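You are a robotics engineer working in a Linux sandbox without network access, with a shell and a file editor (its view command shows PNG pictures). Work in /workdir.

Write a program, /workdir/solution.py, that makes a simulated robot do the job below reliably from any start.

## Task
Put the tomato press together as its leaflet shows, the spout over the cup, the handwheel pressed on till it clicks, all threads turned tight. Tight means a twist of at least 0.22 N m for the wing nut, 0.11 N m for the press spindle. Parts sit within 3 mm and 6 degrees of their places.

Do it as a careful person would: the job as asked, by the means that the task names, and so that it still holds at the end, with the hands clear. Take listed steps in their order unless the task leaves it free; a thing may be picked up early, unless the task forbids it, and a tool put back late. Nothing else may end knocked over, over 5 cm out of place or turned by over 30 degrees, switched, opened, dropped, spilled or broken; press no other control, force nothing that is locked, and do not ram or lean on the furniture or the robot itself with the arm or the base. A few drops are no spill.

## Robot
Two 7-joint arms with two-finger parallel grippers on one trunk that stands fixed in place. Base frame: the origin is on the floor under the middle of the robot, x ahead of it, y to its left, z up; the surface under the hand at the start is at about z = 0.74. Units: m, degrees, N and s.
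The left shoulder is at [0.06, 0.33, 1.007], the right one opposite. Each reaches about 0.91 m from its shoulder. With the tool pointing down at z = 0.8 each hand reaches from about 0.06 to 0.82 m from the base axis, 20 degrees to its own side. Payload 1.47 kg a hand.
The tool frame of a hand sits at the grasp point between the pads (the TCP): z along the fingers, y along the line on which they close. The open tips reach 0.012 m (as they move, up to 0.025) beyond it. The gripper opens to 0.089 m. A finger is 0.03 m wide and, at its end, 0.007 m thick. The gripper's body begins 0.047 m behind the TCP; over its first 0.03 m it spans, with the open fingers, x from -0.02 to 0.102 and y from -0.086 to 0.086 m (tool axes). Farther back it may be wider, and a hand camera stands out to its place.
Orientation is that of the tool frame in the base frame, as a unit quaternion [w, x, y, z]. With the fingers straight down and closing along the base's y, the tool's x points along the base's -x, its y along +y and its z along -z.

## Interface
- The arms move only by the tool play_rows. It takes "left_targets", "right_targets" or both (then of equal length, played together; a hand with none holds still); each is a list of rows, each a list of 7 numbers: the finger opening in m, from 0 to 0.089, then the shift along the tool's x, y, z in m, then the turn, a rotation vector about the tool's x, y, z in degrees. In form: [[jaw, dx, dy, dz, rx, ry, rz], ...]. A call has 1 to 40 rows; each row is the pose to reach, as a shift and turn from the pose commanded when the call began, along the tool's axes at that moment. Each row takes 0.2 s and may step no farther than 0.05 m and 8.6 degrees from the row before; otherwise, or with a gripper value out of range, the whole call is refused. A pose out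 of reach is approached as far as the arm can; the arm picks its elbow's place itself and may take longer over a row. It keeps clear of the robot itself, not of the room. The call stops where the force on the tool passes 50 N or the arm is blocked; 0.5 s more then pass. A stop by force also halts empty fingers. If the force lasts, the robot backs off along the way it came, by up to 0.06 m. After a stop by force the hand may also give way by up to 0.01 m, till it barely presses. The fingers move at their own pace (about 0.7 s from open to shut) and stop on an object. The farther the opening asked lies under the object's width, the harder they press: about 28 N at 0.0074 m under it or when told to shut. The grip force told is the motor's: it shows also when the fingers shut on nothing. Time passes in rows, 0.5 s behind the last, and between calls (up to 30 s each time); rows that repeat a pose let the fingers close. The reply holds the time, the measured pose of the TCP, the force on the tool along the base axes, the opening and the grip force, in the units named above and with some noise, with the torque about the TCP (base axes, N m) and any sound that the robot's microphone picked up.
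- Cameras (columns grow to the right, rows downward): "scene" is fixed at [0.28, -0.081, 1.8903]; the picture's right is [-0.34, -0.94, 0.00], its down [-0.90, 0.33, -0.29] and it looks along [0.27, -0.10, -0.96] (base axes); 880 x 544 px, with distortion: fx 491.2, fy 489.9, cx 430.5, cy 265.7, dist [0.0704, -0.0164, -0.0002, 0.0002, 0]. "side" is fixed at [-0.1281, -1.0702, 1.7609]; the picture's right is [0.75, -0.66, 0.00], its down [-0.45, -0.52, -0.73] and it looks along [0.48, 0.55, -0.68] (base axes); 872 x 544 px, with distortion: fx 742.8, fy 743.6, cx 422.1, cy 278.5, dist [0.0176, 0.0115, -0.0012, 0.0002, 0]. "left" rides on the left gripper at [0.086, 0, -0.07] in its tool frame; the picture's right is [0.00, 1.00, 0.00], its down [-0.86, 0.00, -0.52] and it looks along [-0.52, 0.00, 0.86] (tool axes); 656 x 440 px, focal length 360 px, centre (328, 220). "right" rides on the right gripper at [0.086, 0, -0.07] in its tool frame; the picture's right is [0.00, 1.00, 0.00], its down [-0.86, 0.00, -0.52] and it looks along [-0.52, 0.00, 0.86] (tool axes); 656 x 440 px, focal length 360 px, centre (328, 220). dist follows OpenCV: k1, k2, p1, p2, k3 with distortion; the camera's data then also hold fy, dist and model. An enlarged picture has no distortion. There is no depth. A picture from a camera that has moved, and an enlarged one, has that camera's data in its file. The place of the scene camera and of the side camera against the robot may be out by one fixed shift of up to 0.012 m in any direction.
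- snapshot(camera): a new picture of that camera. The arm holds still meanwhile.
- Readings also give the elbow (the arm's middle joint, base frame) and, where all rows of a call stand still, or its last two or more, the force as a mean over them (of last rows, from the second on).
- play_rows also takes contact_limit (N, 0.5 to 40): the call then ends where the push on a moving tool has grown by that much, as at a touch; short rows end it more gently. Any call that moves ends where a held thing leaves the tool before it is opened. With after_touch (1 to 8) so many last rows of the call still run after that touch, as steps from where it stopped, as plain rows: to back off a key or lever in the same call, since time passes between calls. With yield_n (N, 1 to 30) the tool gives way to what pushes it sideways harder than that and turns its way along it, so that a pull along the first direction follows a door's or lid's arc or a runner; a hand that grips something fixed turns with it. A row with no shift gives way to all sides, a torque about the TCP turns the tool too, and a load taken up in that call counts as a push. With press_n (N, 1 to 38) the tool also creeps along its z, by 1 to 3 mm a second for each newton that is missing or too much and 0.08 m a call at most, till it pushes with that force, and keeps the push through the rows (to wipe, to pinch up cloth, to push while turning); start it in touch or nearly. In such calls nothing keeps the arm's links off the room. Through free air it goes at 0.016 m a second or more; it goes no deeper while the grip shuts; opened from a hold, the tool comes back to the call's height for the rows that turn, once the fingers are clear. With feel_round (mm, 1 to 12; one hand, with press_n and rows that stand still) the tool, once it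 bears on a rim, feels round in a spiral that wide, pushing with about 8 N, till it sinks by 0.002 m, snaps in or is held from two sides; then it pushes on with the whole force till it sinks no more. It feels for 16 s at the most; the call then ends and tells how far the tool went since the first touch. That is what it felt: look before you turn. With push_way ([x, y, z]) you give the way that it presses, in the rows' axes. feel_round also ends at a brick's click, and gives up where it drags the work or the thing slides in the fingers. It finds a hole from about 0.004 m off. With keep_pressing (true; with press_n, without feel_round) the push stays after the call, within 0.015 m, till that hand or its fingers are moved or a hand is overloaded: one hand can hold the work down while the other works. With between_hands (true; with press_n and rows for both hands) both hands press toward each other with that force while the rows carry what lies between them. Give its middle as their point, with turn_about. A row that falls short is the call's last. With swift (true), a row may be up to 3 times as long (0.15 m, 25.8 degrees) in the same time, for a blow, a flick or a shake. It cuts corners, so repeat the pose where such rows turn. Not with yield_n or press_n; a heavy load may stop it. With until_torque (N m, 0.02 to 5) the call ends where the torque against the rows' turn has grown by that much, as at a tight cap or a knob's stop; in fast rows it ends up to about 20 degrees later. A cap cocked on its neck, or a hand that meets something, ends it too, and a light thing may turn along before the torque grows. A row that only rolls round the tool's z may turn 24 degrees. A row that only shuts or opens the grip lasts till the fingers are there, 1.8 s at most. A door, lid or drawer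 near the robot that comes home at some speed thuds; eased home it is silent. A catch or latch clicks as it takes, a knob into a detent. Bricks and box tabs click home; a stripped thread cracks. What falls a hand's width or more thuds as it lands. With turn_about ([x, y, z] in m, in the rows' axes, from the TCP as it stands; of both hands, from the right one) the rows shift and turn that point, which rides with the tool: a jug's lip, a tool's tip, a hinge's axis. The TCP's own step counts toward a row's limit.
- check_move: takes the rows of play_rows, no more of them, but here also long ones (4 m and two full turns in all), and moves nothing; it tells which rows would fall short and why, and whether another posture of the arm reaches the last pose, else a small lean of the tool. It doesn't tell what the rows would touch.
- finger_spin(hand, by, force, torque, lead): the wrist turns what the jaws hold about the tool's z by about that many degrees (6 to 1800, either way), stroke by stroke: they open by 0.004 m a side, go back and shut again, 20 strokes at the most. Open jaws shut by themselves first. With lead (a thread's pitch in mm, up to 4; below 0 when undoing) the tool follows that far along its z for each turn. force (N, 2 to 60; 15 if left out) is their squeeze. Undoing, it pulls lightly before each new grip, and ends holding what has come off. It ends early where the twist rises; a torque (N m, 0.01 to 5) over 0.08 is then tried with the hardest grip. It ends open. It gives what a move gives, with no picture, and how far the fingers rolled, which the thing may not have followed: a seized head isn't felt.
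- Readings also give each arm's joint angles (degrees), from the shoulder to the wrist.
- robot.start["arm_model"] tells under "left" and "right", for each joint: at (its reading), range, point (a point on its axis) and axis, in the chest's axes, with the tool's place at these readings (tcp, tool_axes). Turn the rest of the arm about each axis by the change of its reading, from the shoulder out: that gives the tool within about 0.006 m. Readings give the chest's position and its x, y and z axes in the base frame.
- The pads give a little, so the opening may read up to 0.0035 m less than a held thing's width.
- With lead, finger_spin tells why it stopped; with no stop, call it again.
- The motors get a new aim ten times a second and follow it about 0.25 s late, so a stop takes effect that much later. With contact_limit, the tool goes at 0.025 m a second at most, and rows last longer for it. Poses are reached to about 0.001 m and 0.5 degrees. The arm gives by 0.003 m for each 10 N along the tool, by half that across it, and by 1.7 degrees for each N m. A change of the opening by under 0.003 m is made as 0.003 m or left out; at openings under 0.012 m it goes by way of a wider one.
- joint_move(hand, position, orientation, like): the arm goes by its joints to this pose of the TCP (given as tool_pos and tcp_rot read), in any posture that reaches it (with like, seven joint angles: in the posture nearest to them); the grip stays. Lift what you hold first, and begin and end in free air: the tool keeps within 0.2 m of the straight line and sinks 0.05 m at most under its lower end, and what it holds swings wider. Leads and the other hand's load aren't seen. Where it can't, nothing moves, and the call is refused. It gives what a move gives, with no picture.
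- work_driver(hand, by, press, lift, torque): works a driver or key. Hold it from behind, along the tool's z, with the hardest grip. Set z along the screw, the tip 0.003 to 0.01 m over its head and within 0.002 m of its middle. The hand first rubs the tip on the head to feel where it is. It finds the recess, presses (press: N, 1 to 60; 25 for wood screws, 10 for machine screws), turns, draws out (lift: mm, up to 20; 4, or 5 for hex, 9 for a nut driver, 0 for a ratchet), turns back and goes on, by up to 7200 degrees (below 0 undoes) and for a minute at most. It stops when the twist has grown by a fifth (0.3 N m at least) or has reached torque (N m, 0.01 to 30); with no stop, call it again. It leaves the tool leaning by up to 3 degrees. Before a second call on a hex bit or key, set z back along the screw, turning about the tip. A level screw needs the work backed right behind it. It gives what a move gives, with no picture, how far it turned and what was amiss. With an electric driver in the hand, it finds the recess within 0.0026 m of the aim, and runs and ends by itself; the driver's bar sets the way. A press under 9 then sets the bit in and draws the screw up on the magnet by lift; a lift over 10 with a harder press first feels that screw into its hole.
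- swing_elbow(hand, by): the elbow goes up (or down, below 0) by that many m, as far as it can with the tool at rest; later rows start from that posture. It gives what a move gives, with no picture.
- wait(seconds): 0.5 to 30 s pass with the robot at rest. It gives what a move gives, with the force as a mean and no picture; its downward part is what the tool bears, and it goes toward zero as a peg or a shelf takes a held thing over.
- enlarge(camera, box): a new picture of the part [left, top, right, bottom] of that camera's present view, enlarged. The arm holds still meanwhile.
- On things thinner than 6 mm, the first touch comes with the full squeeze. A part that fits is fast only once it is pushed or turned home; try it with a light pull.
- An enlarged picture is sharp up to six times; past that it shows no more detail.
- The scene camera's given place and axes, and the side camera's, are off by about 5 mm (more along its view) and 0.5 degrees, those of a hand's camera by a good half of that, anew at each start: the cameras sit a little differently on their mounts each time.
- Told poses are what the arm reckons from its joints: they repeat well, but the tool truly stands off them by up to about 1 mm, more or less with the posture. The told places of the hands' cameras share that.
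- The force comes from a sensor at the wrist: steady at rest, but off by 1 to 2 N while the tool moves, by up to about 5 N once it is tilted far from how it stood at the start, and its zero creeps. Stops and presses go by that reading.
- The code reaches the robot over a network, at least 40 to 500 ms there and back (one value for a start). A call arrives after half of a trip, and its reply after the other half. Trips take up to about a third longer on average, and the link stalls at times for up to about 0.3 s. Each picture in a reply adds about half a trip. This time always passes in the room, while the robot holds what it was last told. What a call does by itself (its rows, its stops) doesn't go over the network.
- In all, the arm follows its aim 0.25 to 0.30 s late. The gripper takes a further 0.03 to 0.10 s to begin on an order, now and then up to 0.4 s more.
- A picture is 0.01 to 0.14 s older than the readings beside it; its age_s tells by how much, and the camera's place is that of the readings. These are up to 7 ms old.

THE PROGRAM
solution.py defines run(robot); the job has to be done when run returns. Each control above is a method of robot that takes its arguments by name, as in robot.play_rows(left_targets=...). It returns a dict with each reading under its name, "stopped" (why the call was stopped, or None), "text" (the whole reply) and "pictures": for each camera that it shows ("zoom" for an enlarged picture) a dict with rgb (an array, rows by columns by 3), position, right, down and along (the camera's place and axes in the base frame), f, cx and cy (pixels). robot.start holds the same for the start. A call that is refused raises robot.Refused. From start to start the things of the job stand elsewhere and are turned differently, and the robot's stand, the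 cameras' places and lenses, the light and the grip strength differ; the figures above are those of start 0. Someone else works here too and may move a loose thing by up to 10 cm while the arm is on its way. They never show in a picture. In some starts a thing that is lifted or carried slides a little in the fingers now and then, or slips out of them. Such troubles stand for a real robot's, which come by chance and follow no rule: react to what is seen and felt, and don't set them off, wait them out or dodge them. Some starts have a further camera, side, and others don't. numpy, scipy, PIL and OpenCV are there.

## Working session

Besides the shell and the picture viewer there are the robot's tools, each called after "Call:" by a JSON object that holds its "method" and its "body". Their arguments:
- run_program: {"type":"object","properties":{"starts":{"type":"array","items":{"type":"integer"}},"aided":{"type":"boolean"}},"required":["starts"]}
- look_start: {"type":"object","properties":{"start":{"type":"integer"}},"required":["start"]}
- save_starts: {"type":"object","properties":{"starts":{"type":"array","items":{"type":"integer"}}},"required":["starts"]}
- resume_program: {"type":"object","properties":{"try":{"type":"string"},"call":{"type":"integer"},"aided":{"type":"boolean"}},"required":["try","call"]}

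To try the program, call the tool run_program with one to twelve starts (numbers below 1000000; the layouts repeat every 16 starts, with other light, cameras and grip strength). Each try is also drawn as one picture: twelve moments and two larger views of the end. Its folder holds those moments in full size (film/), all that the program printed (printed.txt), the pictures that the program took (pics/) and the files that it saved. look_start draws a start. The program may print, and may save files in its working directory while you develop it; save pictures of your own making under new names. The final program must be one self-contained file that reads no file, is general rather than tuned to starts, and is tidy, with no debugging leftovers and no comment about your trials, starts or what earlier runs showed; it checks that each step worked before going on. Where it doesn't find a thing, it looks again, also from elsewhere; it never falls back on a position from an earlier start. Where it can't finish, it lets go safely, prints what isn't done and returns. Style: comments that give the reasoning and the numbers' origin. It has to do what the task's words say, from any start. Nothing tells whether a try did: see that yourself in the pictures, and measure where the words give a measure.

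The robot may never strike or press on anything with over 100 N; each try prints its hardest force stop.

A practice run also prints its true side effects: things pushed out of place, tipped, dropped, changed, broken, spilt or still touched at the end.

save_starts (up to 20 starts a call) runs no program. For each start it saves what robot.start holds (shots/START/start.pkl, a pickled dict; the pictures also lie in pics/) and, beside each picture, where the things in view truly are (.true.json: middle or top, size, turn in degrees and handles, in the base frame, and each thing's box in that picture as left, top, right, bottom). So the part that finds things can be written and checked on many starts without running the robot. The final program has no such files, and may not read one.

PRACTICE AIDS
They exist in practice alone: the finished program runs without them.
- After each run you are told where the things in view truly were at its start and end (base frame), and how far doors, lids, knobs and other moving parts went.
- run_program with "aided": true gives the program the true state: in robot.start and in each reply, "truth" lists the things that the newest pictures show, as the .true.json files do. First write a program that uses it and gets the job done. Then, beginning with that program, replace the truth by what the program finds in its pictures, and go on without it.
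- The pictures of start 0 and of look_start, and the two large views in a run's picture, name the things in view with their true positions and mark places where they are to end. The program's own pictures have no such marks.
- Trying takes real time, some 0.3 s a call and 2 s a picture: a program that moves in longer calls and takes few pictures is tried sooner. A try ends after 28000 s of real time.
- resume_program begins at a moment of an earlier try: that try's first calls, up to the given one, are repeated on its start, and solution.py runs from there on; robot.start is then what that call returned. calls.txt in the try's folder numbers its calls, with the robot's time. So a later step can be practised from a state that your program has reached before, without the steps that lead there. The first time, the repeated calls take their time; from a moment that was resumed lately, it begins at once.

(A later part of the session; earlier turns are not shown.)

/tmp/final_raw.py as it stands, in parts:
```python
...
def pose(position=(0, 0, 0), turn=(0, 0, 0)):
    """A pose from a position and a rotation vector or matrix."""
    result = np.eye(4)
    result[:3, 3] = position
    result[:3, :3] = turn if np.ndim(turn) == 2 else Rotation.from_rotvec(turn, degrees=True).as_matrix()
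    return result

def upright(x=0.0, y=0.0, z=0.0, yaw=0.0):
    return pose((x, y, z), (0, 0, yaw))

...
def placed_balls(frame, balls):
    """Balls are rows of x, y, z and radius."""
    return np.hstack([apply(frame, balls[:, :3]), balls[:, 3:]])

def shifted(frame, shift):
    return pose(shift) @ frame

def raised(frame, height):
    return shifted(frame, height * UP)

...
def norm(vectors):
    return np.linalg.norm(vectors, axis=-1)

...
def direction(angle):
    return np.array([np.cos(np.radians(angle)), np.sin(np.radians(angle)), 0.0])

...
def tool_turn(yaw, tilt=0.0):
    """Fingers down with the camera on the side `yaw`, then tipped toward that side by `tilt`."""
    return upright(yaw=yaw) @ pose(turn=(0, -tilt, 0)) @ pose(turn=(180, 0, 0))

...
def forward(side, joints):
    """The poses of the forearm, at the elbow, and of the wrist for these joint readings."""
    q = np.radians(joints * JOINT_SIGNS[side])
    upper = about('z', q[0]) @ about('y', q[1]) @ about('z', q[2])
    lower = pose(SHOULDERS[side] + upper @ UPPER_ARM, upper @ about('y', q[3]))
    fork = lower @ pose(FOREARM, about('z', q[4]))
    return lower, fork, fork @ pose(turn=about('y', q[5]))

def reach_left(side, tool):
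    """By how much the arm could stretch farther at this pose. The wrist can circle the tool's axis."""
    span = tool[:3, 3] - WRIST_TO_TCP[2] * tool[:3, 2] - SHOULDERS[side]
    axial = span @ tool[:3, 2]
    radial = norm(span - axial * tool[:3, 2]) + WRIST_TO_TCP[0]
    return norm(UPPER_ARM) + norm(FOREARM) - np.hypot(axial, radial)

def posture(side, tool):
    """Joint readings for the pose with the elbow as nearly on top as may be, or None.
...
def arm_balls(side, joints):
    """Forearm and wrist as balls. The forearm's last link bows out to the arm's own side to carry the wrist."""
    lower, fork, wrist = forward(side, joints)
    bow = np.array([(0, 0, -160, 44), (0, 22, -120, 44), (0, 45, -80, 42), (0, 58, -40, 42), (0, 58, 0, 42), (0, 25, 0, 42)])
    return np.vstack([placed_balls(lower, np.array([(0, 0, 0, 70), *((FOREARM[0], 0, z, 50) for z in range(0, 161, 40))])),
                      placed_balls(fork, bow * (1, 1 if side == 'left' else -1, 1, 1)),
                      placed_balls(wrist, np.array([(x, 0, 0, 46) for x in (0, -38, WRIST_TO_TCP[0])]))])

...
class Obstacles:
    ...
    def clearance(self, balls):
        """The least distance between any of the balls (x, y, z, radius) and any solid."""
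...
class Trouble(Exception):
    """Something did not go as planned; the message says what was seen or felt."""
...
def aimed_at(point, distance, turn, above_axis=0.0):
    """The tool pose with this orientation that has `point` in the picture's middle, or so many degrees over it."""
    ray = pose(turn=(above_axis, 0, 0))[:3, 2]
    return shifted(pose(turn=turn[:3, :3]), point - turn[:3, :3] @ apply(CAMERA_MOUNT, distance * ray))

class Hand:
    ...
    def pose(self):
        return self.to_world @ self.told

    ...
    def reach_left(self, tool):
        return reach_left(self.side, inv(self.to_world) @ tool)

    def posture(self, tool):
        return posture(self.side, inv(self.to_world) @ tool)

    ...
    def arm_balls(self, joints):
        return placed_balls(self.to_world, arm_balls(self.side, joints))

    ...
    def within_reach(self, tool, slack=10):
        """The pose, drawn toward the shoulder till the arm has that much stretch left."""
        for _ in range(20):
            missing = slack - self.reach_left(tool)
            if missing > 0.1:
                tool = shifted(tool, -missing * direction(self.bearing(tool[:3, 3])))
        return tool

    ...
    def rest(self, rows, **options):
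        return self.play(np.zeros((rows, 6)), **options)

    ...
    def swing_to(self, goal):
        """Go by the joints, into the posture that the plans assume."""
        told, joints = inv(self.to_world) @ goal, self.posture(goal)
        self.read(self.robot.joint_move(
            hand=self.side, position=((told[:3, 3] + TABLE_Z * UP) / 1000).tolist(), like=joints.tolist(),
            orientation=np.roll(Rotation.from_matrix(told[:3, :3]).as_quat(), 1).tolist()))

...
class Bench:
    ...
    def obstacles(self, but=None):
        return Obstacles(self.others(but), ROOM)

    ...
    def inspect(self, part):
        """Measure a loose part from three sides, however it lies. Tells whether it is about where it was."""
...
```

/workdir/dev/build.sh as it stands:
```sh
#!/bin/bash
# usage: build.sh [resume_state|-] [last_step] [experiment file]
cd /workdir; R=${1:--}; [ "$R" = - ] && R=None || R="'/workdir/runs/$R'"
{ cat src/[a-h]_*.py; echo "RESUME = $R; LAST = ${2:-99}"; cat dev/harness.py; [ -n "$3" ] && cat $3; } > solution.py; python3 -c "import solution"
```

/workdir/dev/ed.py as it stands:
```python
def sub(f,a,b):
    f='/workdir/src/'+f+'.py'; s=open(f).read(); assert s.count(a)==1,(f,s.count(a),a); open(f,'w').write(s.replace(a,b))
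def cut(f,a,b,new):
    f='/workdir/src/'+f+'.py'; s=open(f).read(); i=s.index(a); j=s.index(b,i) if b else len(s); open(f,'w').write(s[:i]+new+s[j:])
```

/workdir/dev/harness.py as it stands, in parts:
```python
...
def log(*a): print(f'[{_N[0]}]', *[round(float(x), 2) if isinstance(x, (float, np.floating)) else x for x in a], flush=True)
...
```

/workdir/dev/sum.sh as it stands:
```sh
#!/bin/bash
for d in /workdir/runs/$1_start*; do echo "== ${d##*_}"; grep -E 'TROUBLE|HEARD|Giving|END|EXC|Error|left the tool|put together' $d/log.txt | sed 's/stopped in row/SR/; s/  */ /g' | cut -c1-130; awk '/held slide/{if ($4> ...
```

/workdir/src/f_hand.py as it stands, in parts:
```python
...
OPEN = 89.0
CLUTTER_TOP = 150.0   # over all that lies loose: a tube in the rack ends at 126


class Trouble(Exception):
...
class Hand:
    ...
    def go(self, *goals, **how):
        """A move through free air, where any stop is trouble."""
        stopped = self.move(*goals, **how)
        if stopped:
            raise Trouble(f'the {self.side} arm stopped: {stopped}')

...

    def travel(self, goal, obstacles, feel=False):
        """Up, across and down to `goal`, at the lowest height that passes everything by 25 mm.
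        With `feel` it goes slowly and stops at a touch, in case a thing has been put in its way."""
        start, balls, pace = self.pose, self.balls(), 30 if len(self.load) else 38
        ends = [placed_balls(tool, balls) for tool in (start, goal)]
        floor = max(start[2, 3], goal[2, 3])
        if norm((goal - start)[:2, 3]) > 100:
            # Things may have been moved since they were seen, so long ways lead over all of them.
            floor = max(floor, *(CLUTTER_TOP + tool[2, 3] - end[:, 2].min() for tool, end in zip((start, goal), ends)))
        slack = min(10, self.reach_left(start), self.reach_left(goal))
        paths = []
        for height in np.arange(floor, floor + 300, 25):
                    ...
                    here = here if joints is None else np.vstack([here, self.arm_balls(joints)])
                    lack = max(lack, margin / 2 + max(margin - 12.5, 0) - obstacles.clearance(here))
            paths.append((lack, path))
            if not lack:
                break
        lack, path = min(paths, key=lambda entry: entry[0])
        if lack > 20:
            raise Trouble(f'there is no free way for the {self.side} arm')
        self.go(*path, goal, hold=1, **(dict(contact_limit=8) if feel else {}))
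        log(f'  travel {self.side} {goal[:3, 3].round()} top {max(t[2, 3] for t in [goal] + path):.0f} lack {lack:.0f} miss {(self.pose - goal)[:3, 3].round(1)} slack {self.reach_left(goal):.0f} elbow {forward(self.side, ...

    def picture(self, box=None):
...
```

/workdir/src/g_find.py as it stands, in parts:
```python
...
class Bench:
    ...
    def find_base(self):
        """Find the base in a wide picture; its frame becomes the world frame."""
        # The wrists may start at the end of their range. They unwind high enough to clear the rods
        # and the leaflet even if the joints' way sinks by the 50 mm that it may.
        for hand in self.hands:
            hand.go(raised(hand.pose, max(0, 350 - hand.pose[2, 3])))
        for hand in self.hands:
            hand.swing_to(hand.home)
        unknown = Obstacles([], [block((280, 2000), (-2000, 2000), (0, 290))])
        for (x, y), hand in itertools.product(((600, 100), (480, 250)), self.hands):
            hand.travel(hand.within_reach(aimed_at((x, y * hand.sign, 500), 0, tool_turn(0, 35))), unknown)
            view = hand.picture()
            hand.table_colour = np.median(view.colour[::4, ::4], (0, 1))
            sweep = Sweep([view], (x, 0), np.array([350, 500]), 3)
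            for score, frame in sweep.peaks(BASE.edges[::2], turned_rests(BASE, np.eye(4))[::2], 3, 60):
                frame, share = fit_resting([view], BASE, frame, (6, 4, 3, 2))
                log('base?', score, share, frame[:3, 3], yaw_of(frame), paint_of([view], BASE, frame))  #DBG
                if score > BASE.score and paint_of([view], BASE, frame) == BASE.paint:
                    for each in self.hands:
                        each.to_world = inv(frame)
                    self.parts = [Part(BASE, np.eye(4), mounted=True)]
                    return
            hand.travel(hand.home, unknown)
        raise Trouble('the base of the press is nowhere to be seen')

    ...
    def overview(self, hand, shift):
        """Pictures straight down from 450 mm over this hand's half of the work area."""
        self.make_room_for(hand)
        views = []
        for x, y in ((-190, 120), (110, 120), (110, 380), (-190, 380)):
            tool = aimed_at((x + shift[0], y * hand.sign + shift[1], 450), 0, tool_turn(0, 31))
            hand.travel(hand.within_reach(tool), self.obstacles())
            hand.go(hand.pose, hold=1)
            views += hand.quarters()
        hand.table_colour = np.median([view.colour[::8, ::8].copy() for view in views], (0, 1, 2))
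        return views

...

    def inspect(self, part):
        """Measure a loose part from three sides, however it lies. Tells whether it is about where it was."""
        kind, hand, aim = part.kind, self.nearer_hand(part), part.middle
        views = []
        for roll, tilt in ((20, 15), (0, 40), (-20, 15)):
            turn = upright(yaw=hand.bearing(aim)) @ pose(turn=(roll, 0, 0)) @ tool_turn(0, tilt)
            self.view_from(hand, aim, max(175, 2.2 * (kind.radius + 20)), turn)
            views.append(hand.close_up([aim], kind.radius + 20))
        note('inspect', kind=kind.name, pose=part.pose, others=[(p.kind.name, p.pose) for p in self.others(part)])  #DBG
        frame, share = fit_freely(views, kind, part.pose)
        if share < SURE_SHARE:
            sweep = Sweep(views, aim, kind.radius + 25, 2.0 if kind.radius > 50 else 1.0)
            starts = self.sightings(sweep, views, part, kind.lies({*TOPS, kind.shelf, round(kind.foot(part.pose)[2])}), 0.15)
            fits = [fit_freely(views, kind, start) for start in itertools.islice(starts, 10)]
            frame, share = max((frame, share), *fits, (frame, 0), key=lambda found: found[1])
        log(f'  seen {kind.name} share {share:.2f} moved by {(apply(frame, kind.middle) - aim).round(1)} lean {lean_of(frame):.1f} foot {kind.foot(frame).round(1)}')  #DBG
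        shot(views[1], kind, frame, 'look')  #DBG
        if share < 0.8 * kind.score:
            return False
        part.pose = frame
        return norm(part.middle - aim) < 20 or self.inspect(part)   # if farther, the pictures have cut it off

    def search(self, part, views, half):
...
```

Call:
{"method": "resume_program", "body": {"try": "027_start66", "call": 467}}

```text
start 66: the program ran to its end; ended at 1145 s after 63 calls; force stops 0; side effects: none; picture: runs/028_start66/film.png
truly, at the start (base frame, m): juice cup middle [0.384, -0.234, 0.77], turned -32.0 degrees; seed sieve middle [0.456, 0.059, 0.75], turned -142.0 degrees; juice pan middle [0.609, 0.04, 0.751], turned -86.0 degrees; drain tray middle [0.477, 0.261, 0.749], turned 94.0 degrees; press basket middle [0.526, -0.433, 0.776], turned -90.0 degrees; pressing plate middle [0.643, -0.435, 0.781], turned -89.0 degrees; thrust pad middle [0.407, -0.506, 0.749], turned 10.0 degrees; spacer tube middle [0.608, -0.558, 0.814], turned -80.0 degrees; washer middle [0.539, -0.57, 0.772], turned -80.0 degrees; spacer tube middle [0.665, -0.548, 0.814], turned -80.0 degrees; washer middle [0.549, -0.623, 0.772], turned -80.0 degrees; crossbeam middle [0.745, -0.281, 0.748], turned -94.0 degrees; wing nut middle [0.769, -0.457, 0.751], turned 72.0 degrees; wing nut middle [0.416, -0.597, 0.751], turned 177.0 degrees; press spindle middle [0.362, -0.334, 0.753], turned 104.0 degrees; handwheel middle [0.905, -0.503, 0.754], turned 139.0 degrees
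truly, at the end (base frame, m): juice cup middle [0.515, -0.235, 0.782], turned -32.0 degrees; seed sieve middle [0.514, -0.235, 0.806], turned 143.0 degrees; juice pan middle [0.609, -0.236, 0.831], turned -90.0 degrees; drain tray middle [0.62, -0.235, 0.833], turned 109.0 degrees; press basket middle [0.621, -0.235, 0.864], turned -60.0 degrees; pressing plate middle [0.621, -0.235, 0.869], turned -59.0 degrees; thrust pad middle [0.621, -0.235, 0.913], turned 10.0 degrees; spacer tube middle [0.62, -0.329, 0.876], turned -50.0 degrees; washer middle [0.62, -0.141, 0.945], turned -58.0 degrees; spacer tube middle [0.62, -0.141, 0.876], turned -52.0 degrees; washer middle [0.549, -0.623, 0.772], turned -80.0 degrees; crossbeam middle [0.62, -0.235, 0.936], turned -90.0 degrees; wing nut middle [0.769, -0.457, 0.751], turned 72.0 degrees; wing nut middle [0.416, -0.597, 0.751], turned 177.0 degrees; press spindle middle [0.362, -0.334, 0.753], turned 104.0 degrees; handwheel middle [0.905, -0.503, 0.754], turned 139.0 degrees
```

```bash
cd /workdir; grep -v travel runs/028_start66/log.txt | sed 's/\. / /g; s/  */ /g' | cut -c1-160
```

```text
[468] start [ 128 -81 -92 51 96 -94 -175.] ideal [-27 25 -3 106 -0 48 -24.] at [ -75 -383 102.] slack 162 t 931.6
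[469] up [ 127 -79 -90 52 97 -95 -175.] ideal [-23 22 -8 106 2 50 -26.] at [ -77 -382 126.] slack 162 t 933.3
[470] t: 940.5
left_tool_pos: [0.2482, 0.5597, 1.1003]
left_tcp_rot: [0.0, 0.906, 0.423, 0.001]
left_ft_force: [0.1, -0.5, 0.3]
left_ft_torque: [0.09, 0.02, 0.01]
left_width: 0.0888
left_gripper_force: 0.0

[470] reset [-19 -28 -8 121 -4 87 4.] ideal [-20 -28 -8 121 -4 87 4.] at [-276 -264 361.] slack 223 t 940.5
[471] 0 [ 15 -4 12 132 33 44 -31.] ideal [ 36 -4 -9 133 31 43 -30.] at [-172 171 186.] slack 280 t 945.9
[472] 0 [ 52 -12 -1 158 58 -9 -48.] ideal [ 40 -14 -3 163 -1 -9 0.] at [-214 174 169.] slack 423 t 948.7
[473] 0 [-34 -27 80 134 7 39 2.] ideal [ 32 -4 17 132 -31 44 30.] at [-207 216 188.] slack 279 t 951.4
[474] press [-103 -41 98 93 24 71 56.] ideal [ 14 14 3 94 -22 70 86.] at [ -1 0 279.] slack 121 t 956.6
[475] 1 [-74 -10 51 134 41 49 -37.] ideal [-10 -6 -11 135 31 44 -30.] at [-116 -203 188.] slack 292 t 961.1
[476] 1 [-52 -22 55 154 93 8 -73.] ideal [ -9 -17 -1 166 -0 -9 0.] at [-141 -171 168.] slack 436 t 963.9
[477] 1 [-84 -46 80 134 34 45 -18.] ideal [-10 -6 11 135 -31 44 30.] at [-105 -148 189.] slack 289 t 966.6
[478] press [-92 -36 88 108 41 57 -11.] ideal [ 2 4 9 110 -9 47 22.] at [ -0 -0 281.] slack 179 t 969.8
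[479] 2 [-76 -21 56 139 52 56 -45.] ideal [ -7 -12 -9 141 30 44 -30.] at [-137 -148 188.] slack 319 t 972.9
[480] 2 [-53 -44 62 162 96 26 -68.] ideal [ -2 -24 -1 172 -1 -8 0.] at [-166 -119 168.] slack 467 t 975.6
[481] 2 [-73 -57 75 139 45 51 -25.] ideal [ -2 -12 11 141 -30 44 30.] at [-133 -92 188.] slack 318 t 978.4
[482] press [-95 -30 90 108 45 58 -40.] ideal [ 9 3 -1 111 5 46 -14.] at [ 0 -0 280.] slack 181 t 981.7
[483] 3 [-41 -50 45 154 60 79 -58.] ideal [ 24 -35 -10 159 23 49 -28.] at [-275 49 189.] slack 405 t 985.3
[484] 3 [ 80 -115 -61 181 -88 87 44.] ideal None at [-313 57 186.] slack 549 t 989.5
[485] 3 [118 -62 -52 153 -67 92 64.] ideal [ 30 -37 20 159 -15 47 22.] at [-304 97 189.] slack 405 t 992.3
[486] press [121 -71 -70 105 -77 87 34.] ideal [ -2 3 11 111 3 46 -10.] at [ -0 0 278.] slack 181 t 996.2
[487] 4 [103 -92 -68 144 -68 81 41.] ideal [ 24 -21 -8 149 28 45 -30.] at [-215 72 190.] slack 355 t 999.6
[488] 4 [ 88 -93 -71 172 -103 71 54.] ideal [ 31 -37 8 179 25 -2 -16.] at [-257 81 168.] slack 509 t 1002.3
[489] 4 [126 -60 -63 143 -74 92 62.] ideal [ 25 -22 19 149 -23 43 26.] at [-243 121 188.] slack 355 t 1005.0
[490] press [128 -56 -78 100 -74 91 82.] ideal [ 16 6 -1 106 -17 54 52.] at [ 0 -0 281.] slack 162 t 1009.2
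[491] 5 [ 51 -97 -68 140 -72 86 43.] ideal [-25 -18 -15 146 26 44 -28.] at [-219 -302 189.] slack 340 t 1013.6
[492] 5 [ 36 -95 -72 169 -106 74 55.] ideal [-28 -32 1 177 1 -5 0.] at [-234 -262 168.] slack 495 t 1016.3
[493] 5 [ 74 -65 -66 140 -78 97 62.] ideal [-23 -17 9 146 -29 44 30.] at [-193 -252 188.] slack 341 t 1019.0
[494] press [122 -57 -77 104 -72 83 61.] ideal [ 24 4 -13 110 -8 48 26.] at [ 0 -0 280.] slack 176 t 1023.0
[495] 6 [ 41 -97 -65 154 -63 83 39.] ideal [-17 -37 -20 160 15 47 -22.] at [-267 -228 188.] slack 406 t 1027.4
[496] 6 [ 29 -115 -61 181 -88 87 44.] ideal None at [-285 -192 187.] slack 549 t 1029.7
[497] 6 [ 67 -63 -53 153 -68 92 63.] ideal [-14 -35 12 159 -21 48 26.] at [-249 -175 188.] slack 405 t 1032.5
[498] press [122 -71 -73 98 -63 84 -14.] ideal [ 4 9 0 102 19 59 -64.] at [ 1 1 278.] slack 149 t 1037.6
[499] 7 [ 60 -91 -64 155 -60 78 36.] ideal [ 2 -37 -17 160 17 48 -24.] at [-244 -106 189.] slack 409 t 1041.6
[500] 7 [ 51 -116 -59 181 -86 87 43.] ideal None at [-273 -80 189.] slack 550 t 1044.0
[501] 7 [ 92 -66 -53 153 -69 95 65.] ideal [ 4 -37 17 160 -17 48 24.] at [-246 -49 188.] slack 408 t 1046.7
[503] press [136 -78 -67 77 -64 106 -62.] ideal [ -3 21 6 82 17 82 -106.] at [ 0 -0 280.] slack 84 t 1054.0
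[504] 8 [108 -85 -74 126 -70 75 39.] ideal [ 32 -2 -23 130 32 44 -30.] at [-96 36 189.] slack 268 t 1059.1
[505] 8 [ 97 -79 -77 153 -108 63 61.] ideal [ 17 -12 2 161 -2 -10 2.] at [-136 52 167.] slack 413 t 1062.3
[506] 8 [130 -57 -77 125 -79 89 56.] ideal [ 17 -2 13 130 -32 44 30.] at [-115 90 189.] slack 268 t 1065.0
[507] press [121 -69 -71 105 -75 85 33.] ideal [ 8 3 0 111 5 46 -12.] at [ 0 -0 280.] slack 180 t 1068.0
[508] 9 [ 42 -97 -67 148 -68 84 42.] ideal [-22 -28 -20 154 20 44 -24.] at [-255 -284 188.] slack 377 t 1072.5
[509] 9 [ 23 -95 -68 176 -99 70 50.] ideal [-18 -47 -31 179 -64 10 40.] at [-269 -246 168.] slack 530 t 1075.2
[510] 9 [ 64 -59 -59 147 -71 90 62.] ideal [-20 -26 8 153 -27 46 30.] at [-228 -235 188.] slack 375 t 1078.0
[512] press [133 -72 -73 79 -56 100 -62.] ideal [ -4 21 7 83 17 81 -104.] at [ -0 -1 281.] slack 87 t 1085.9
[514] 10 [ 49 -84 -72 138 -65 74 38.] ideal [-21 -15 -19 143 26 44 -28.] at [-206 -313 189.] slack 325 t 1093.2
[515] 10 [ 35 -80 -71 165 -103 61 60.] ideal [-28 -27 0 174 0 -6 0.] at [-221 -274 168.] slack 477 t 1095.9
[516] 10 [ 69 -52 -68 138 -73 84 59.] ideal [-18 -14 3 143 -32 45 32.] at [-180 -263 188.] slack 329 t 1098.7
[517] press [116 -60 -77 105 -62 74 12.] ideal [ 11 4 -4 109 12 49 -34.] at [ -1 1 280.] slack 175 t 1103.2
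[518] 11 [ 88 -74 -74 137 -59 65 35.] ideal [ 12 -12 -11 141 30 44 -30.] at [-138 -31 189.] slack 317 t 1106.3
[519] 11 [ 74 -67 -70 163 -101 49 63.] ideal [ 13 -24 -1 172 -0 -8 0.] at [-175 -9 168.] slack 467 t 1109.1
[520] 11 [106 -39 -69 136 -66 73 55.] ideal [ 13 -12 12 140 -30 44 30.] at [-150 25 188.] slack 316 t 1111.8
[522] press [128 -69 -76 85 -54 93 -53.] ideal [ -1 18 4 88 19 76 -96.] at [ 0 0 280.] slack 102 t 1118.3
[523] 12 [ 50 -87 -59 163 -49 74 28.] ideal [ 1 -49 -15 166 15 54 -24.] at [-288 -81 188.] slack 441 t 1123.3
[524] 12 [ 45 -116 -51 181 -65 86 35.] ideal None at [-312 -65 189.] slack 543 t 1125.2
[525] 12 [ 78 -58 -37 161 -56 84 60.] ideal [ 16 -49 16 166 -14 54 24.] at [-297 -24 188.] slack 439 t 1128.0
[526] press [116 -38 -86 107 -53 64 42.] ideal [ 1 4 10 111 -5 46 12.] at [ 1 1 279.] slack 180 t 1131.5
[527] 13 [ 66 -81 -61 160 -49 68 28.] ideal [ 13 -42 -13 163 19 51 -26.] at [-275 -16 188.] slack 424 t 1135.1
[528] 13 [ 64 -116 -54 181 -75 86 40.] ideal None at [-307 -3 190.] slack 546 t 1137.3
[529] 13 [100 -61 -46 157 -62 89 62.] ideal [ 23 -43 18 163 -14 50 22.] at [-296 36 188.] slack 424 t 1140.1
[530] press [127 -77 -69 90 -64 94 -36.] ideal [ -4 14 7 94 19 69 -84.] at [ -0 0 280.] slack 123 t 1144.8
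[530] END real 321.51 cpu 2.87
```

```bash
cd /workdir; cat > dev/p.py <<'EOF'
from ed import *
sub('f_hand', '''CLUTTER_TOP = 150.0   # over all that lies loose: a tube in the rack ends at 126
''', '''CLUTTER_TOP = 150.0   # over all that lies loose: a tube in the rack ends at 126
SWING_HEIGHT = 360.0  # a move by the joints may sink by 50 mm, and the highest thing, the leaflet, ends at 286
''')
sub('f_hand', '''    def travel(self, goal, obstacles, feel=False):
        """Up, across and down to `goal`, at the lowest height that passes everything by 25 mm.
        With `feel` it goes slowly and stops at a touch, in case a thing has been put in its way."""
        start, balls''', '''    def route(self, goal, obstacles):
        """Up, across and down to `goal`, at the lowest height that passes everything by 25 mm."""
        start, balls''')
sub('f_hand', '''        self.go(*path, goal, hold=1, **(dict(contact_limit=8) if feel else {}))
        log(f'  travel {self.side} {goal[:3, 3].round()} top {max(t[2, 3] for t in [goal] + path):.0f} lack {lack:.0f} miss {(self.pose - goal)[:3, 3].round(1)} slack {self.reach_left(goal):.0f} elbow {forward(self.side, self.joints)[0][2, 3]:.0f}/{0 if self.posture(goal) is None else forward(self.side, self.posture(goal))[0][2, 3]:.0f} armroom {obstacles.clearance(self.arm_balls(self.joints)):.0f} q7 {self.joints[6]:.0f}')  #DBG
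''', '''        self.lack = lack  #DBG
        return (*path, goal)

    def unwind(self, goal, obstacles):
        """Rise, and go by the joints to a pose high up on the way to `goal`."""
        height = SWING_HEIGHT + max(0, (self.pose[2, 3] - placed_balls(self.pose, self.load)[:, 2]).max(initial=0))
        self.go(*self.route(self.within_reach(raised(self.pose, max(0, height - self.pose[2, 3]))), obstacles))
        bearing, distance = self.bearing(goal[:3, 3]), norm((goal[:3, 3] - self.shoulder)[:2])
        place = (*(self.shoulder + max(distance, 350) * direction(bearing))[:2], height)
        log('  unwind', self.joints.round())  #DBG
        self.swing_to(self.within_reach(shifted(tool_turn(bearing), place), 50))

    def travel(self, goal, obstacles, feel=False):
        """Go to `goal`. With `feel` it goes slowly and stops at a touch, in case a thing has been put in its way.

        Near the robot the first and third joint line up, and rows wind them against each other. That lays
        the elbow aside and would end at a joint's stop, so it is undone in time, if possible with an empty hand."""
        if abs(self.joints[2]) > (100 if len(self.load) else 50):
            self.unwind(goal, obstacles)
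        self.go(*self.route(goal, obstacles), hold=1, **(dict(contact_limit=8) if feel else {}))
        log(f'  travel {self.side} {goal[:3, 3].round()} lack {self.lack:.0f} miss {(self.pose - goal)[:3, 3].round(1)} slack {self.reach_left(goal):.0f} elbow {forward(self.side, self.joints)[0][2, 3]:.0f}/{0 if self.posture(goal) is None else forward(self.side, self.posture(goal))[0][2, 3]:.0f} armroom {obstacles.clearance(self.arm_balls(self.joints)):.0f} q {self.joints.round().astype(int)}')  #DBG
        if norm((self.pose - goal)[:3, 3]) > 12:
            raise Trouble(f'the {self.side} arm fell short of its goal')
''')
sub('g_find', '''        # The wrists may start at the end of their range. They unwind high enough to clear the rods
        # and the leaflet even if the joints' way sinks by the 50 mm that it may.
        for hand in self.hands:
            hand.go(raised(hand.pose, max(0, 350 - hand.pose[2, 3])))
''', '''        for hand in self.hands:   # the wrists may start at the end of their range, and have to unwind
            hand.go(raised(hand.pose, max(0, SWING_HEIGHT - hand.pose[2, 3])))
''')
sub('g_find', '''        views = []
        for roll, tilt in ((20, 15), (0, 40), (-20, 15)):
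''', '''        near, views = norm((aim - hand.shoulder)[:2]) < 520, []   # there, fingers tilted outward would fold the arm up
        for roll, tilt in ((20, 15), (0, -10 if near else 40), (-20, 15)):
''')
EOF
cd dev; python3 p.py; cd ..; cat > dev/x8.py <<'EOF'
def experiment(job, robot, st):
    hand = job.hands[1]; rng = np.random.default_rng(1)
    hand.rest(1); hand.jaws = 60
    for k in range(14):
        aim = np.array([rng.uniform(-260, -60), rng.uniform(-380, 250), 20]); near = norm((aim - hand.shoulder)[:2]) < 520
        for roll, tilt in ((20, 15), (0, -10 if near else 40), (-20, 15)):
            turn = upright(yaw=hand.bearing(aim)) @ pose(turn=(roll, 0, 0)) @ tool_turn(0, tilt)
            try: hand.travel(raised(aimed_at(aim, 175, turn, 8), 70), job.obstacles())
            except Trouble as e: log('TROUBLE', e)
        hand.travel(hand.within_reach(shifted(tool_turn(hand.bearing(aim) + rng.uniform(-100, 100), 10), (*aim[:2], 170))), job.obstacles())
        hand.travel(hand.within_reach(shifted(tool_turn(hand.bearing(np.zeros(3)) + rng.uniform(-100, 100), 20), (0, 0, 280))), job.obstacles()); log('press')
EOF
dev/build.sh 027_start66/state_t467.pkl 99 dev/x8.py
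```

```text
(no output)
```

Call:
{"method": "resume_program", "body": {"try": "027_start66", "call": 467}}

```text
start 66: the program ran to its end; ended at 1193 s after 80 calls; force stops 0; side effects: none; picture: runs/029_start66/film.png
truly, at the start (base frame, m): juice cup middle [0.384, -0.234, 0.77], turned -32.0 degrees; seed sieve middle [0.456, 0.059, 0.75], turned -142.0 degrees; juice pan middle [0.609, 0.04, 0.751], turned -86.0 degrees; drain tray middle [0.477, 0.261, 0.749], turned 94.0 degrees; press basket middle [0.526, -0.433, 0.776], turned -90.0 degrees; pressing plate middle [0.643, -0.435, 0.781], turned -89.0 degrees; thrust pad middle [0.407, -0.506, 0.749], turned 10.0 degrees; spacer tube middle [0.608, -0.558, 0.814], turned -80.0 degrees; washer middle [0.539, -0.57, 0.772], turned -80.0 degrees; spacer tube middle [0.665, -0.548, 0.814], turned -80.0 degrees; washer middle [0.549, -0.623, 0.772], turned -80.0 degrees; crossbeam middle [0.745, -0.281, 0.748], turned -94.0 degrees; wing nut middle [0.769, -0.457, 0.751], turned 72.0 degrees; wing nut middle [0.416, -0.597, 0.751], turned 177.0 degrees; press spindle middle [0.362, -0.334, 0.753], turned 104.0 degrees; handwheel middle [0.905, -0.503, 0.754], turned 139.0 degrees
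truly, at the end (base frame, m): juice cup middle [0.515, -0.235, 0.782], turned -32.0 degrees; seed sieve middle [0.514, -0.235, 0.806], turned 143.0 degrees; juice pan middle [0.609, -0.236, 0.831], turned -90.0 degrees; drain tray middle [0.62, -0.235, 0.833], turned 109.0 degrees; press basket middle [0.621, -0.235, 0.864], turned -60.0 degrees; pressing plate middle [0.621, -0.235, 0.869], turned -59.0 degrees; thrust pad middle [0.621, -0.235, 0.913], turned 10.0 degrees; spacer tube middle [0.62, -0.329, 0.876], turned -50.0 degrees; washer middle [0.62, -0.141, 0.945], turned -58.0 degrees; spacer tube middle [0.62, -0.141, 0.876], turned -52.0 degrees; washer middle [0.549, -0.623, 0.772], turned -80.0 degrees; crossbeam middle [0.62, -0.235, 0.936], turned -90.0 degrees; wing nut middle [0.769, -0.457, 0.751], turned 72.0 degrees; wing nut middle [0.416, -0.597, 0.751], turned 177.0 degrees; press spindle middle [0.362, -0.334, 0.753], turned 104.0 degrees; handwheel middle [0.905, -0.503, 0.754], turned 139.0 degrees
```

```bash
cd /workdir; cat runs/029_start66/log.txt | sed 's/\. / /g; s/  */ /g; s/lack 0 miss \[[^]]*\]//; s/travel right//' | cut -c1-160
```

```text
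[469] unwind [ 127 -79 -90 52 97 -95 -175.]
[471]  [-172 171 168.]  slack 285 elbow 561/561 armroom 199 q [ 45 -2 -18 134 33 41 -32]
[472]  [-159 218 183.]  slack 142 elbow 530/530 armroom 233 q [ 49 18 -13 100 4 72 -3]
[473]  [-207 216 168.]  slack 285 elbow 561/561 armroom 297 q [ 59 -2 -10 133 -34 42 33]
[474]  [-158 219 170.]  slack 203 elbow 547/548 armroom 248 q [ 59 10 -19 116 -8 52 79]
[476]  [ 0 0 280.]  slack 93 elbow 524/526 armroom 253 q [ 16 21 -19 84 26 82 -106]
[476] press
[477]  [-240 -140 168.]  slack 414 elbow 537/539 armroom 317 q [ 1 -34 -22 161 16 43 -24]
[478]  [-199 -113 183.]  slack 277 elbow 565/565 armroom 215 q [ 2 -10 -4 134 -1 66 1]
[479]  [-237 -83 168.]  slack 414 elbow 541/541 armroom 293 q [ 2 -33 13 161 -23 44 29]
[480]  [-198 -113 170.]  slack 343 elbow 556/561 armroom 247 q [ 22 -22 -28 147 -1 48 -67]
[481]  [ 0 0 280.]  slack 178 elbow 556/556 armroom 267 q [ 20 4 -8 110 -8 48 25]
[481] press
[482]  [-200 -364 168.]  slack 305 elbow 562/564 armroom 322 q [ 2 -8 -46 138 26 39 -28]
[483]  [-151 -362 183.]  slack 162 elbow 535/540 armroom 300 q [ 2 17 -39 106 10 72 -8]
[484]  [-169 -317 168.]  slack 305 elbow 563/564 armroom 224 q [ 14 -7 -35 137 -39 44 37]
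[485]  [-150 -363 170.]  slack 237 elbow 556/556 armroom 324 q [ 10 5 -47 124 16 47 -64]
[486]  [ 0 0 280.]  slack 181 elbow 557/557 armroom 262 q [ 29 3 -21 111 6 46 -12]
[486] press
[487]  [-215 72 168.]  slack 363 elbow 559/562 armroom 239 q [ 36 -20 -20 151 25 39 -29]
[488]  [-195 116 183.]  slack 223 elbow 558/559 armroom 219 q [ 37 2 -6 121 0 68 0]
[489]  [-244 121 168.]  slack 363 elbow 561/559 armroom 329 q [ 40 -18 4 150 -32 42 34]
[490]  [-194 117 170.]  slack 305 elbow 565/565 armroom 258 q [ 35 -9 -2 139 -10 44 49]
[491]  [ 0 0 280.]  slack 181 elbow 557/556 armroom 266 q [ 24 3 -14 111 -4 46 12]
[491] press
[492]  [-276 -151 168.]  slack 440 elbow 491/518 armroom 319 q [ 8 -49 -36 167 -6 46 -9]
[493]  [-235 -126 183.]  slack 308 elbow 561/563 armroom 237 q [ 18 -18 -22 140 -6 67 6]
[494]  [-271 -94 168.]  slack 440 elbow 523/518 armroom 317 q [ 16 -41 -1 165 -31 52 36]
[495]  [-233 -126 170.]  slack 377 elbow 552/551 armroom 268 q [ 3 -27 -3 154 -14 50 73]
[496]  [ 0 0 280.]  slack 152 elbow 549/550 armroom 261 q [ 11 8 4 102 -19 59 62]
[496] press
[497]  [-156 -222 168.]  slack 329 elbow 564/564 armroom 295 q [ -1 -12 -25 143 28 39 -30]
[498]  [-111 -203 183.]  slack 187 elbow 548/549 armroom 202 q [ 2 9 -16 112 2 69 -2]
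[499]  [-143 -166 168.]  slack 329 elbow 565/565 armroom 209 q [ 6 -11 -7 143 -36 42 36]
[500]  [-110 -203 170.]  slack 279 elbow 563/563 armroom 215 q [ 6 -4 -19 134 -2 40 5]
[502]  [ 0 0 280.]  slack 84 elbow 520/520 armroom 254 q [ 10 22 -10 81 23 84 -110]
[502] press
[503]  [-97 36 168.]  slack 275 elbow 560/560 armroom 174 q [ 18 0 -10 132 34 41 -32]
[504]  [-136 53 148.]  slack 415 elbow 564/564 armroom 222 q [ 36 -7 -13 161 17 -15 -14]
[505]  [-115 90 168.]  slack 275 elbow 551/560 armroom 222 q [-60 -14 88 133 -12 36 17]
[506] unwind [-37 -21 59 111 -2 65 1.]
[508]  [-68 77 170.]  slack 223 elbow 552/552 armroom 180 q [ 17 7 2 122 2 42 -10]
[509]  [ 0 0 280.]  slack 156 elbow 551/551 armroom 261 q [ 17 7 -3 104 -18 56 58]
[509] press
[510]  [-237 182 168.]  slack 326 elbow 565/565 armroom 235 q [ 33 -10 -1 142 34 42 -34]
[511]  [-229 230 183.]  slack 183 elbow 548/548 armroom 268 q [ 36 9 9 112 -2 69 1]
[512]  [-277 223 168.]  slack 326 elbow 564/564 armroom 344 q [ 40 -10 16 143 -30 40 31]
[513]  [-228 231 170.]  slack 276 elbow 562/562 armroom 279 q [ 39 -3 5 133 1 39 -4]
[515]  [ 0 0 280.]  slack 113 elbow 535/535 armroom 254 q [ 29 16 -13 91 -18 72 88]
[515] press
[517]  [-159 66 168.]  slack 321 elbow 564/565 armroom 205 q [ 32 -9 -18 142 31 40 -31]
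[518]  [-137 109 183.]  slack 178 elbow 546/546 armroom 188 q [ 35 10 -10 110 2 69 -1]
[519]  [-184 117 168.]  slack 321 elbow 565/564 armroom 280 q [ 40 -9 -2 141 -35 42 34]
[520]  [-135 109 170.]  slack 267 elbow 561/561 armroom 210 q [ 40 -2 -15 132 5 41 -28]
[521]  [ 0 0 280.]  slack 103 elbow 527/531 armroom 251 q [ 24 20 -27 87 29 79 -102]
[521] press
[522]  [-288 -82 168.]  slack 452 elbow 500/504 armroom 323 q [ 5 -48 -20 168 11 50 -23]
[523]  [-254 -47 183.]  slack 322 elbow 560/560 armroom 249 q [ 9 -20 0 143 0 67 0]
[524]  [-297 -25 168.]  slack 452 elbow 500/502 armroom 343 q [ 13 -48 20 169 -12 49 23]
[525]  [-252 -47 170.]  slack 413 elbow 535/535 armroom 302 q [ 10 -36 0 161 -2 45 10]
[526]  [ 0 0 280.]  slack 97 elbow 527/528 armroom 253 q [ 5 19 16 86 -25 80 103]
[526] press
[528]  [-152 112 168.]  slack 297 elbow 563/563 armroom 195 q [ 3 -4 16 136 36 42 -34]
[529]  [-133 156 183.]  slack 154 elbow 536/536 armroom 199 q [ 12 16 21 104 -5 71 4]
[530]  [-181 161 168.]  slack 297 elbow 563/563 armroom 281 q [ 16 -4 25 136 -31 41 31]
[531]  [-132 157 170.]  slack 244 elbow 557/557 armroom 209 q [ 12 3 17 126 3 41 -22]
[532]  [ 0 0 280.]  slack 152 elbow 549/550 armroom 260 q [ 7 8 8 103 -20 58 63]
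[532] press
[533]  [-130 -91 168.]  slack 323 elbow 565/565 armroom 217 q [ 3 -9 -10 142 32 41 -32]
[534]  [-94 -59 183.]  slack 180 elbow 547/547 armroom 174 q [ 6 10 -2 111 1 69 -1]
[535]  [-135 -34 168.]  slack 323 elbow 565/564 armroom 222 q [ 11 -9 5 142 -33 41 34]
[536]  [-92 -59 170.]  slack 273 elbow 562/562 armroom 193 q [ 10 -2 -6 133 0 40 -2]
[537]  [ 0 0 280.]  slack 149 elbow 548/549 armroom 252 q [ 9 9 -6 101 21 60 -66]
[537] press
[538]  [-247 90 168.]  slack 381 elbow 558/557 armroom 257 q [ 18 -22 3 153 35 44 -37]
[539]  [-232 135 183.]  slack 241 elbow 562/562 armroom 244 q [ 16 -2 19 126 1 67 0]
[540]  [-280 136 168.]  slack 381 elbow 549/554 armroom 341 q [ 18 -27 32 155 -13 38 20]
[541]  [-230 136 170.]  slack 325 elbow 564/564 armroom 264 q [ 30 -14 2 144 10 42 -46]
[542]  [ 0 0 280.]  slack 140 elbow 546/546 armroom 252 q [ 16 10 -14 99 23 63 -74]
[542] press
[543]  [-240 79 168.]  slack 380 elbow 558/557 armroom 255 q [ 22 -22 -4 153 32 43 -34]
[544]  [-223 125 183.]  slack 240 elbow 562/562 armroom 236 q [ 21 -2 12 125 1 67 0]
[545]  [-271 127 168.]  slack 380 elbow 553/555 armroom 342 q [ 23 -25 25 154 -19 40 24]
[546]  [-222 125 170.]  slack 308 elbow 563/564 armroom 276 q [ 11 -12 26 140 -5 47 69]
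[547]  [ 0 0 280.]  slack 102 elbow 529/530 armroom 253 q [ 3 18 18 87 -26 78 100]
[547] press
[547] END real 174.18 cpu 3.22
```

```bash
cd /workdir; cat > dev/p.py <<'EOF'
from ed import *
sub('f_hand', '''        Near the robot the first and third joint line up, and rows wind them against each other. That lays
        the elbow aside and would end at a joint's stop, so it is undone in time, if possible with an empty hand."""
        if abs(self.joints[2]) > (100 if len(self.load) else 50):
''', '''        Where two joints line up, rows wind them against each other. That lays the elbow aside and would
        end at a joint's stop, so it is undone in time, if possible while the hand is empty."""
        if max(abs(self.joints[2]), abs(self.joints[4]) - 30) > (100 if len(self.load) else 50):
''')
sub('g_find', '''    def inspect(self, part):''', '''    def inspect(self, part, again=True):''')
sub('g_find', '''        return norm(part.middle - aim) < 20 or self.inspect(part)   # if farther, the pictures have cut it off
''', '''        # Far from where it was expected, the pictures may have cut it off.
        return self.inspect(part, False) if again and norm(part.middle - aim) > 20 else True
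''')
EOF
cd dev; python3 p.py; cd ..; dev/build.sh; dev/sum.sh 025 | cut -c1-200
```

```text
== start64
[898] HEARD snap
The press is put together.
[903] END real 2003.64 cpu 60.13
tight(-26) tight(-24) tight(-1) rubs 3
== start66
[387] TROUBLE the fingers met something on their way to the crossbeam
[457] TROUBLE the fingers met something on their way to the crossbeam
[527] TROUBLE the fingers met something on their way to the crossbeam
[597] TROUBLE the fingers met something on their way to the crossbeam
[667] TROUBLE the fingers met something on their way to the crossbeam
Giving up: 5 tries have failed. Not done: crossbeam, washer, washer, wing nut, wing nut, spindle, handwheel.
[671] END real 1122.03 cpu 91.18
rubs 1
== start68
[911] HEARD snap
The press is put together.
[916] END real 2038.54 cpu 59.43
tight(-28) tight(-27) tight(-2) rubs 5
== start69
[203] HEARD thud
[203] SR 11 (left hand): the held thing left the tool; the commanded pose of 22 at [ -6. 364. 280.]
[203] TROUBLE the part slipped out of the left hand
[932] HEARD snap
The press is put together.
[938] END real 2067.48 cpu 59.59
moved[212]tray(60) slide[234]7.3 moved[254]basket(58) slide[276]7.5 tight(-27) tight(-25) tight(10) rubs 1
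== start70
[144] SR 4 (right hand): the held thing left the tool; the commanded pose of 17 at [-239. 214. 175.]
[144] TROUBLE the part slipped out of the right hand
[915] HEARD snap
The press is put together.
[921] END real 2190.3 cpu 60.95
moved[153]sieve(29) slide[409]2.8 slide[553]4.8 tight(-25) tight(-26) tight(6) rubs 5
== start72
[751] TROUBLE the spindle has slid too far in the fingers to be carried
[916] HEARD snap
The press is put together.
[921] END real 2087.21 cpu 58.54
tight(-28) tight(-27) slide[751]3.7 slide[758]3.5 tight(-2) rubs 3
== start73
[868] HEARD snap
The press is put together.
[874] END real 2023.33 cpu 58.12
tight(-26) tight(-26) tight(-5) rubs 0
== start74
[895] HEARD snap
The press is put together.
[901] END real 2233.53 cpu 57.76
slide[122]7.9 slide[279]5.6 moved[405]crossbeam(14) tight(-50) tight(-27) tight(-68) rubs 2
== start76
[323] TROUBLE the pad stops 5 mm over its seat
[382] TROUBLE the pad stops 4 mm over its seat
[441] TROUBLE the pad stops 5 mm over its seat
[501] TROUBLE the pad stops 5 mm over its seat
[560] TROUBLE the pad stops 5 mm over its seat
Giving up: 5 tries have failed. Not done: pad, tube, tube, crossbeam, washer, washer, wing nut, wing nut, spindle, handwheel.
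[572] END real 1233.96 cpu 54.05
rubs 30
== start77
[877] HEARD snap
The press is put together.
[883] END real 1870.3 cpu 56.89
tight(-28) tight(-23) tight(-0) rubs 3
```

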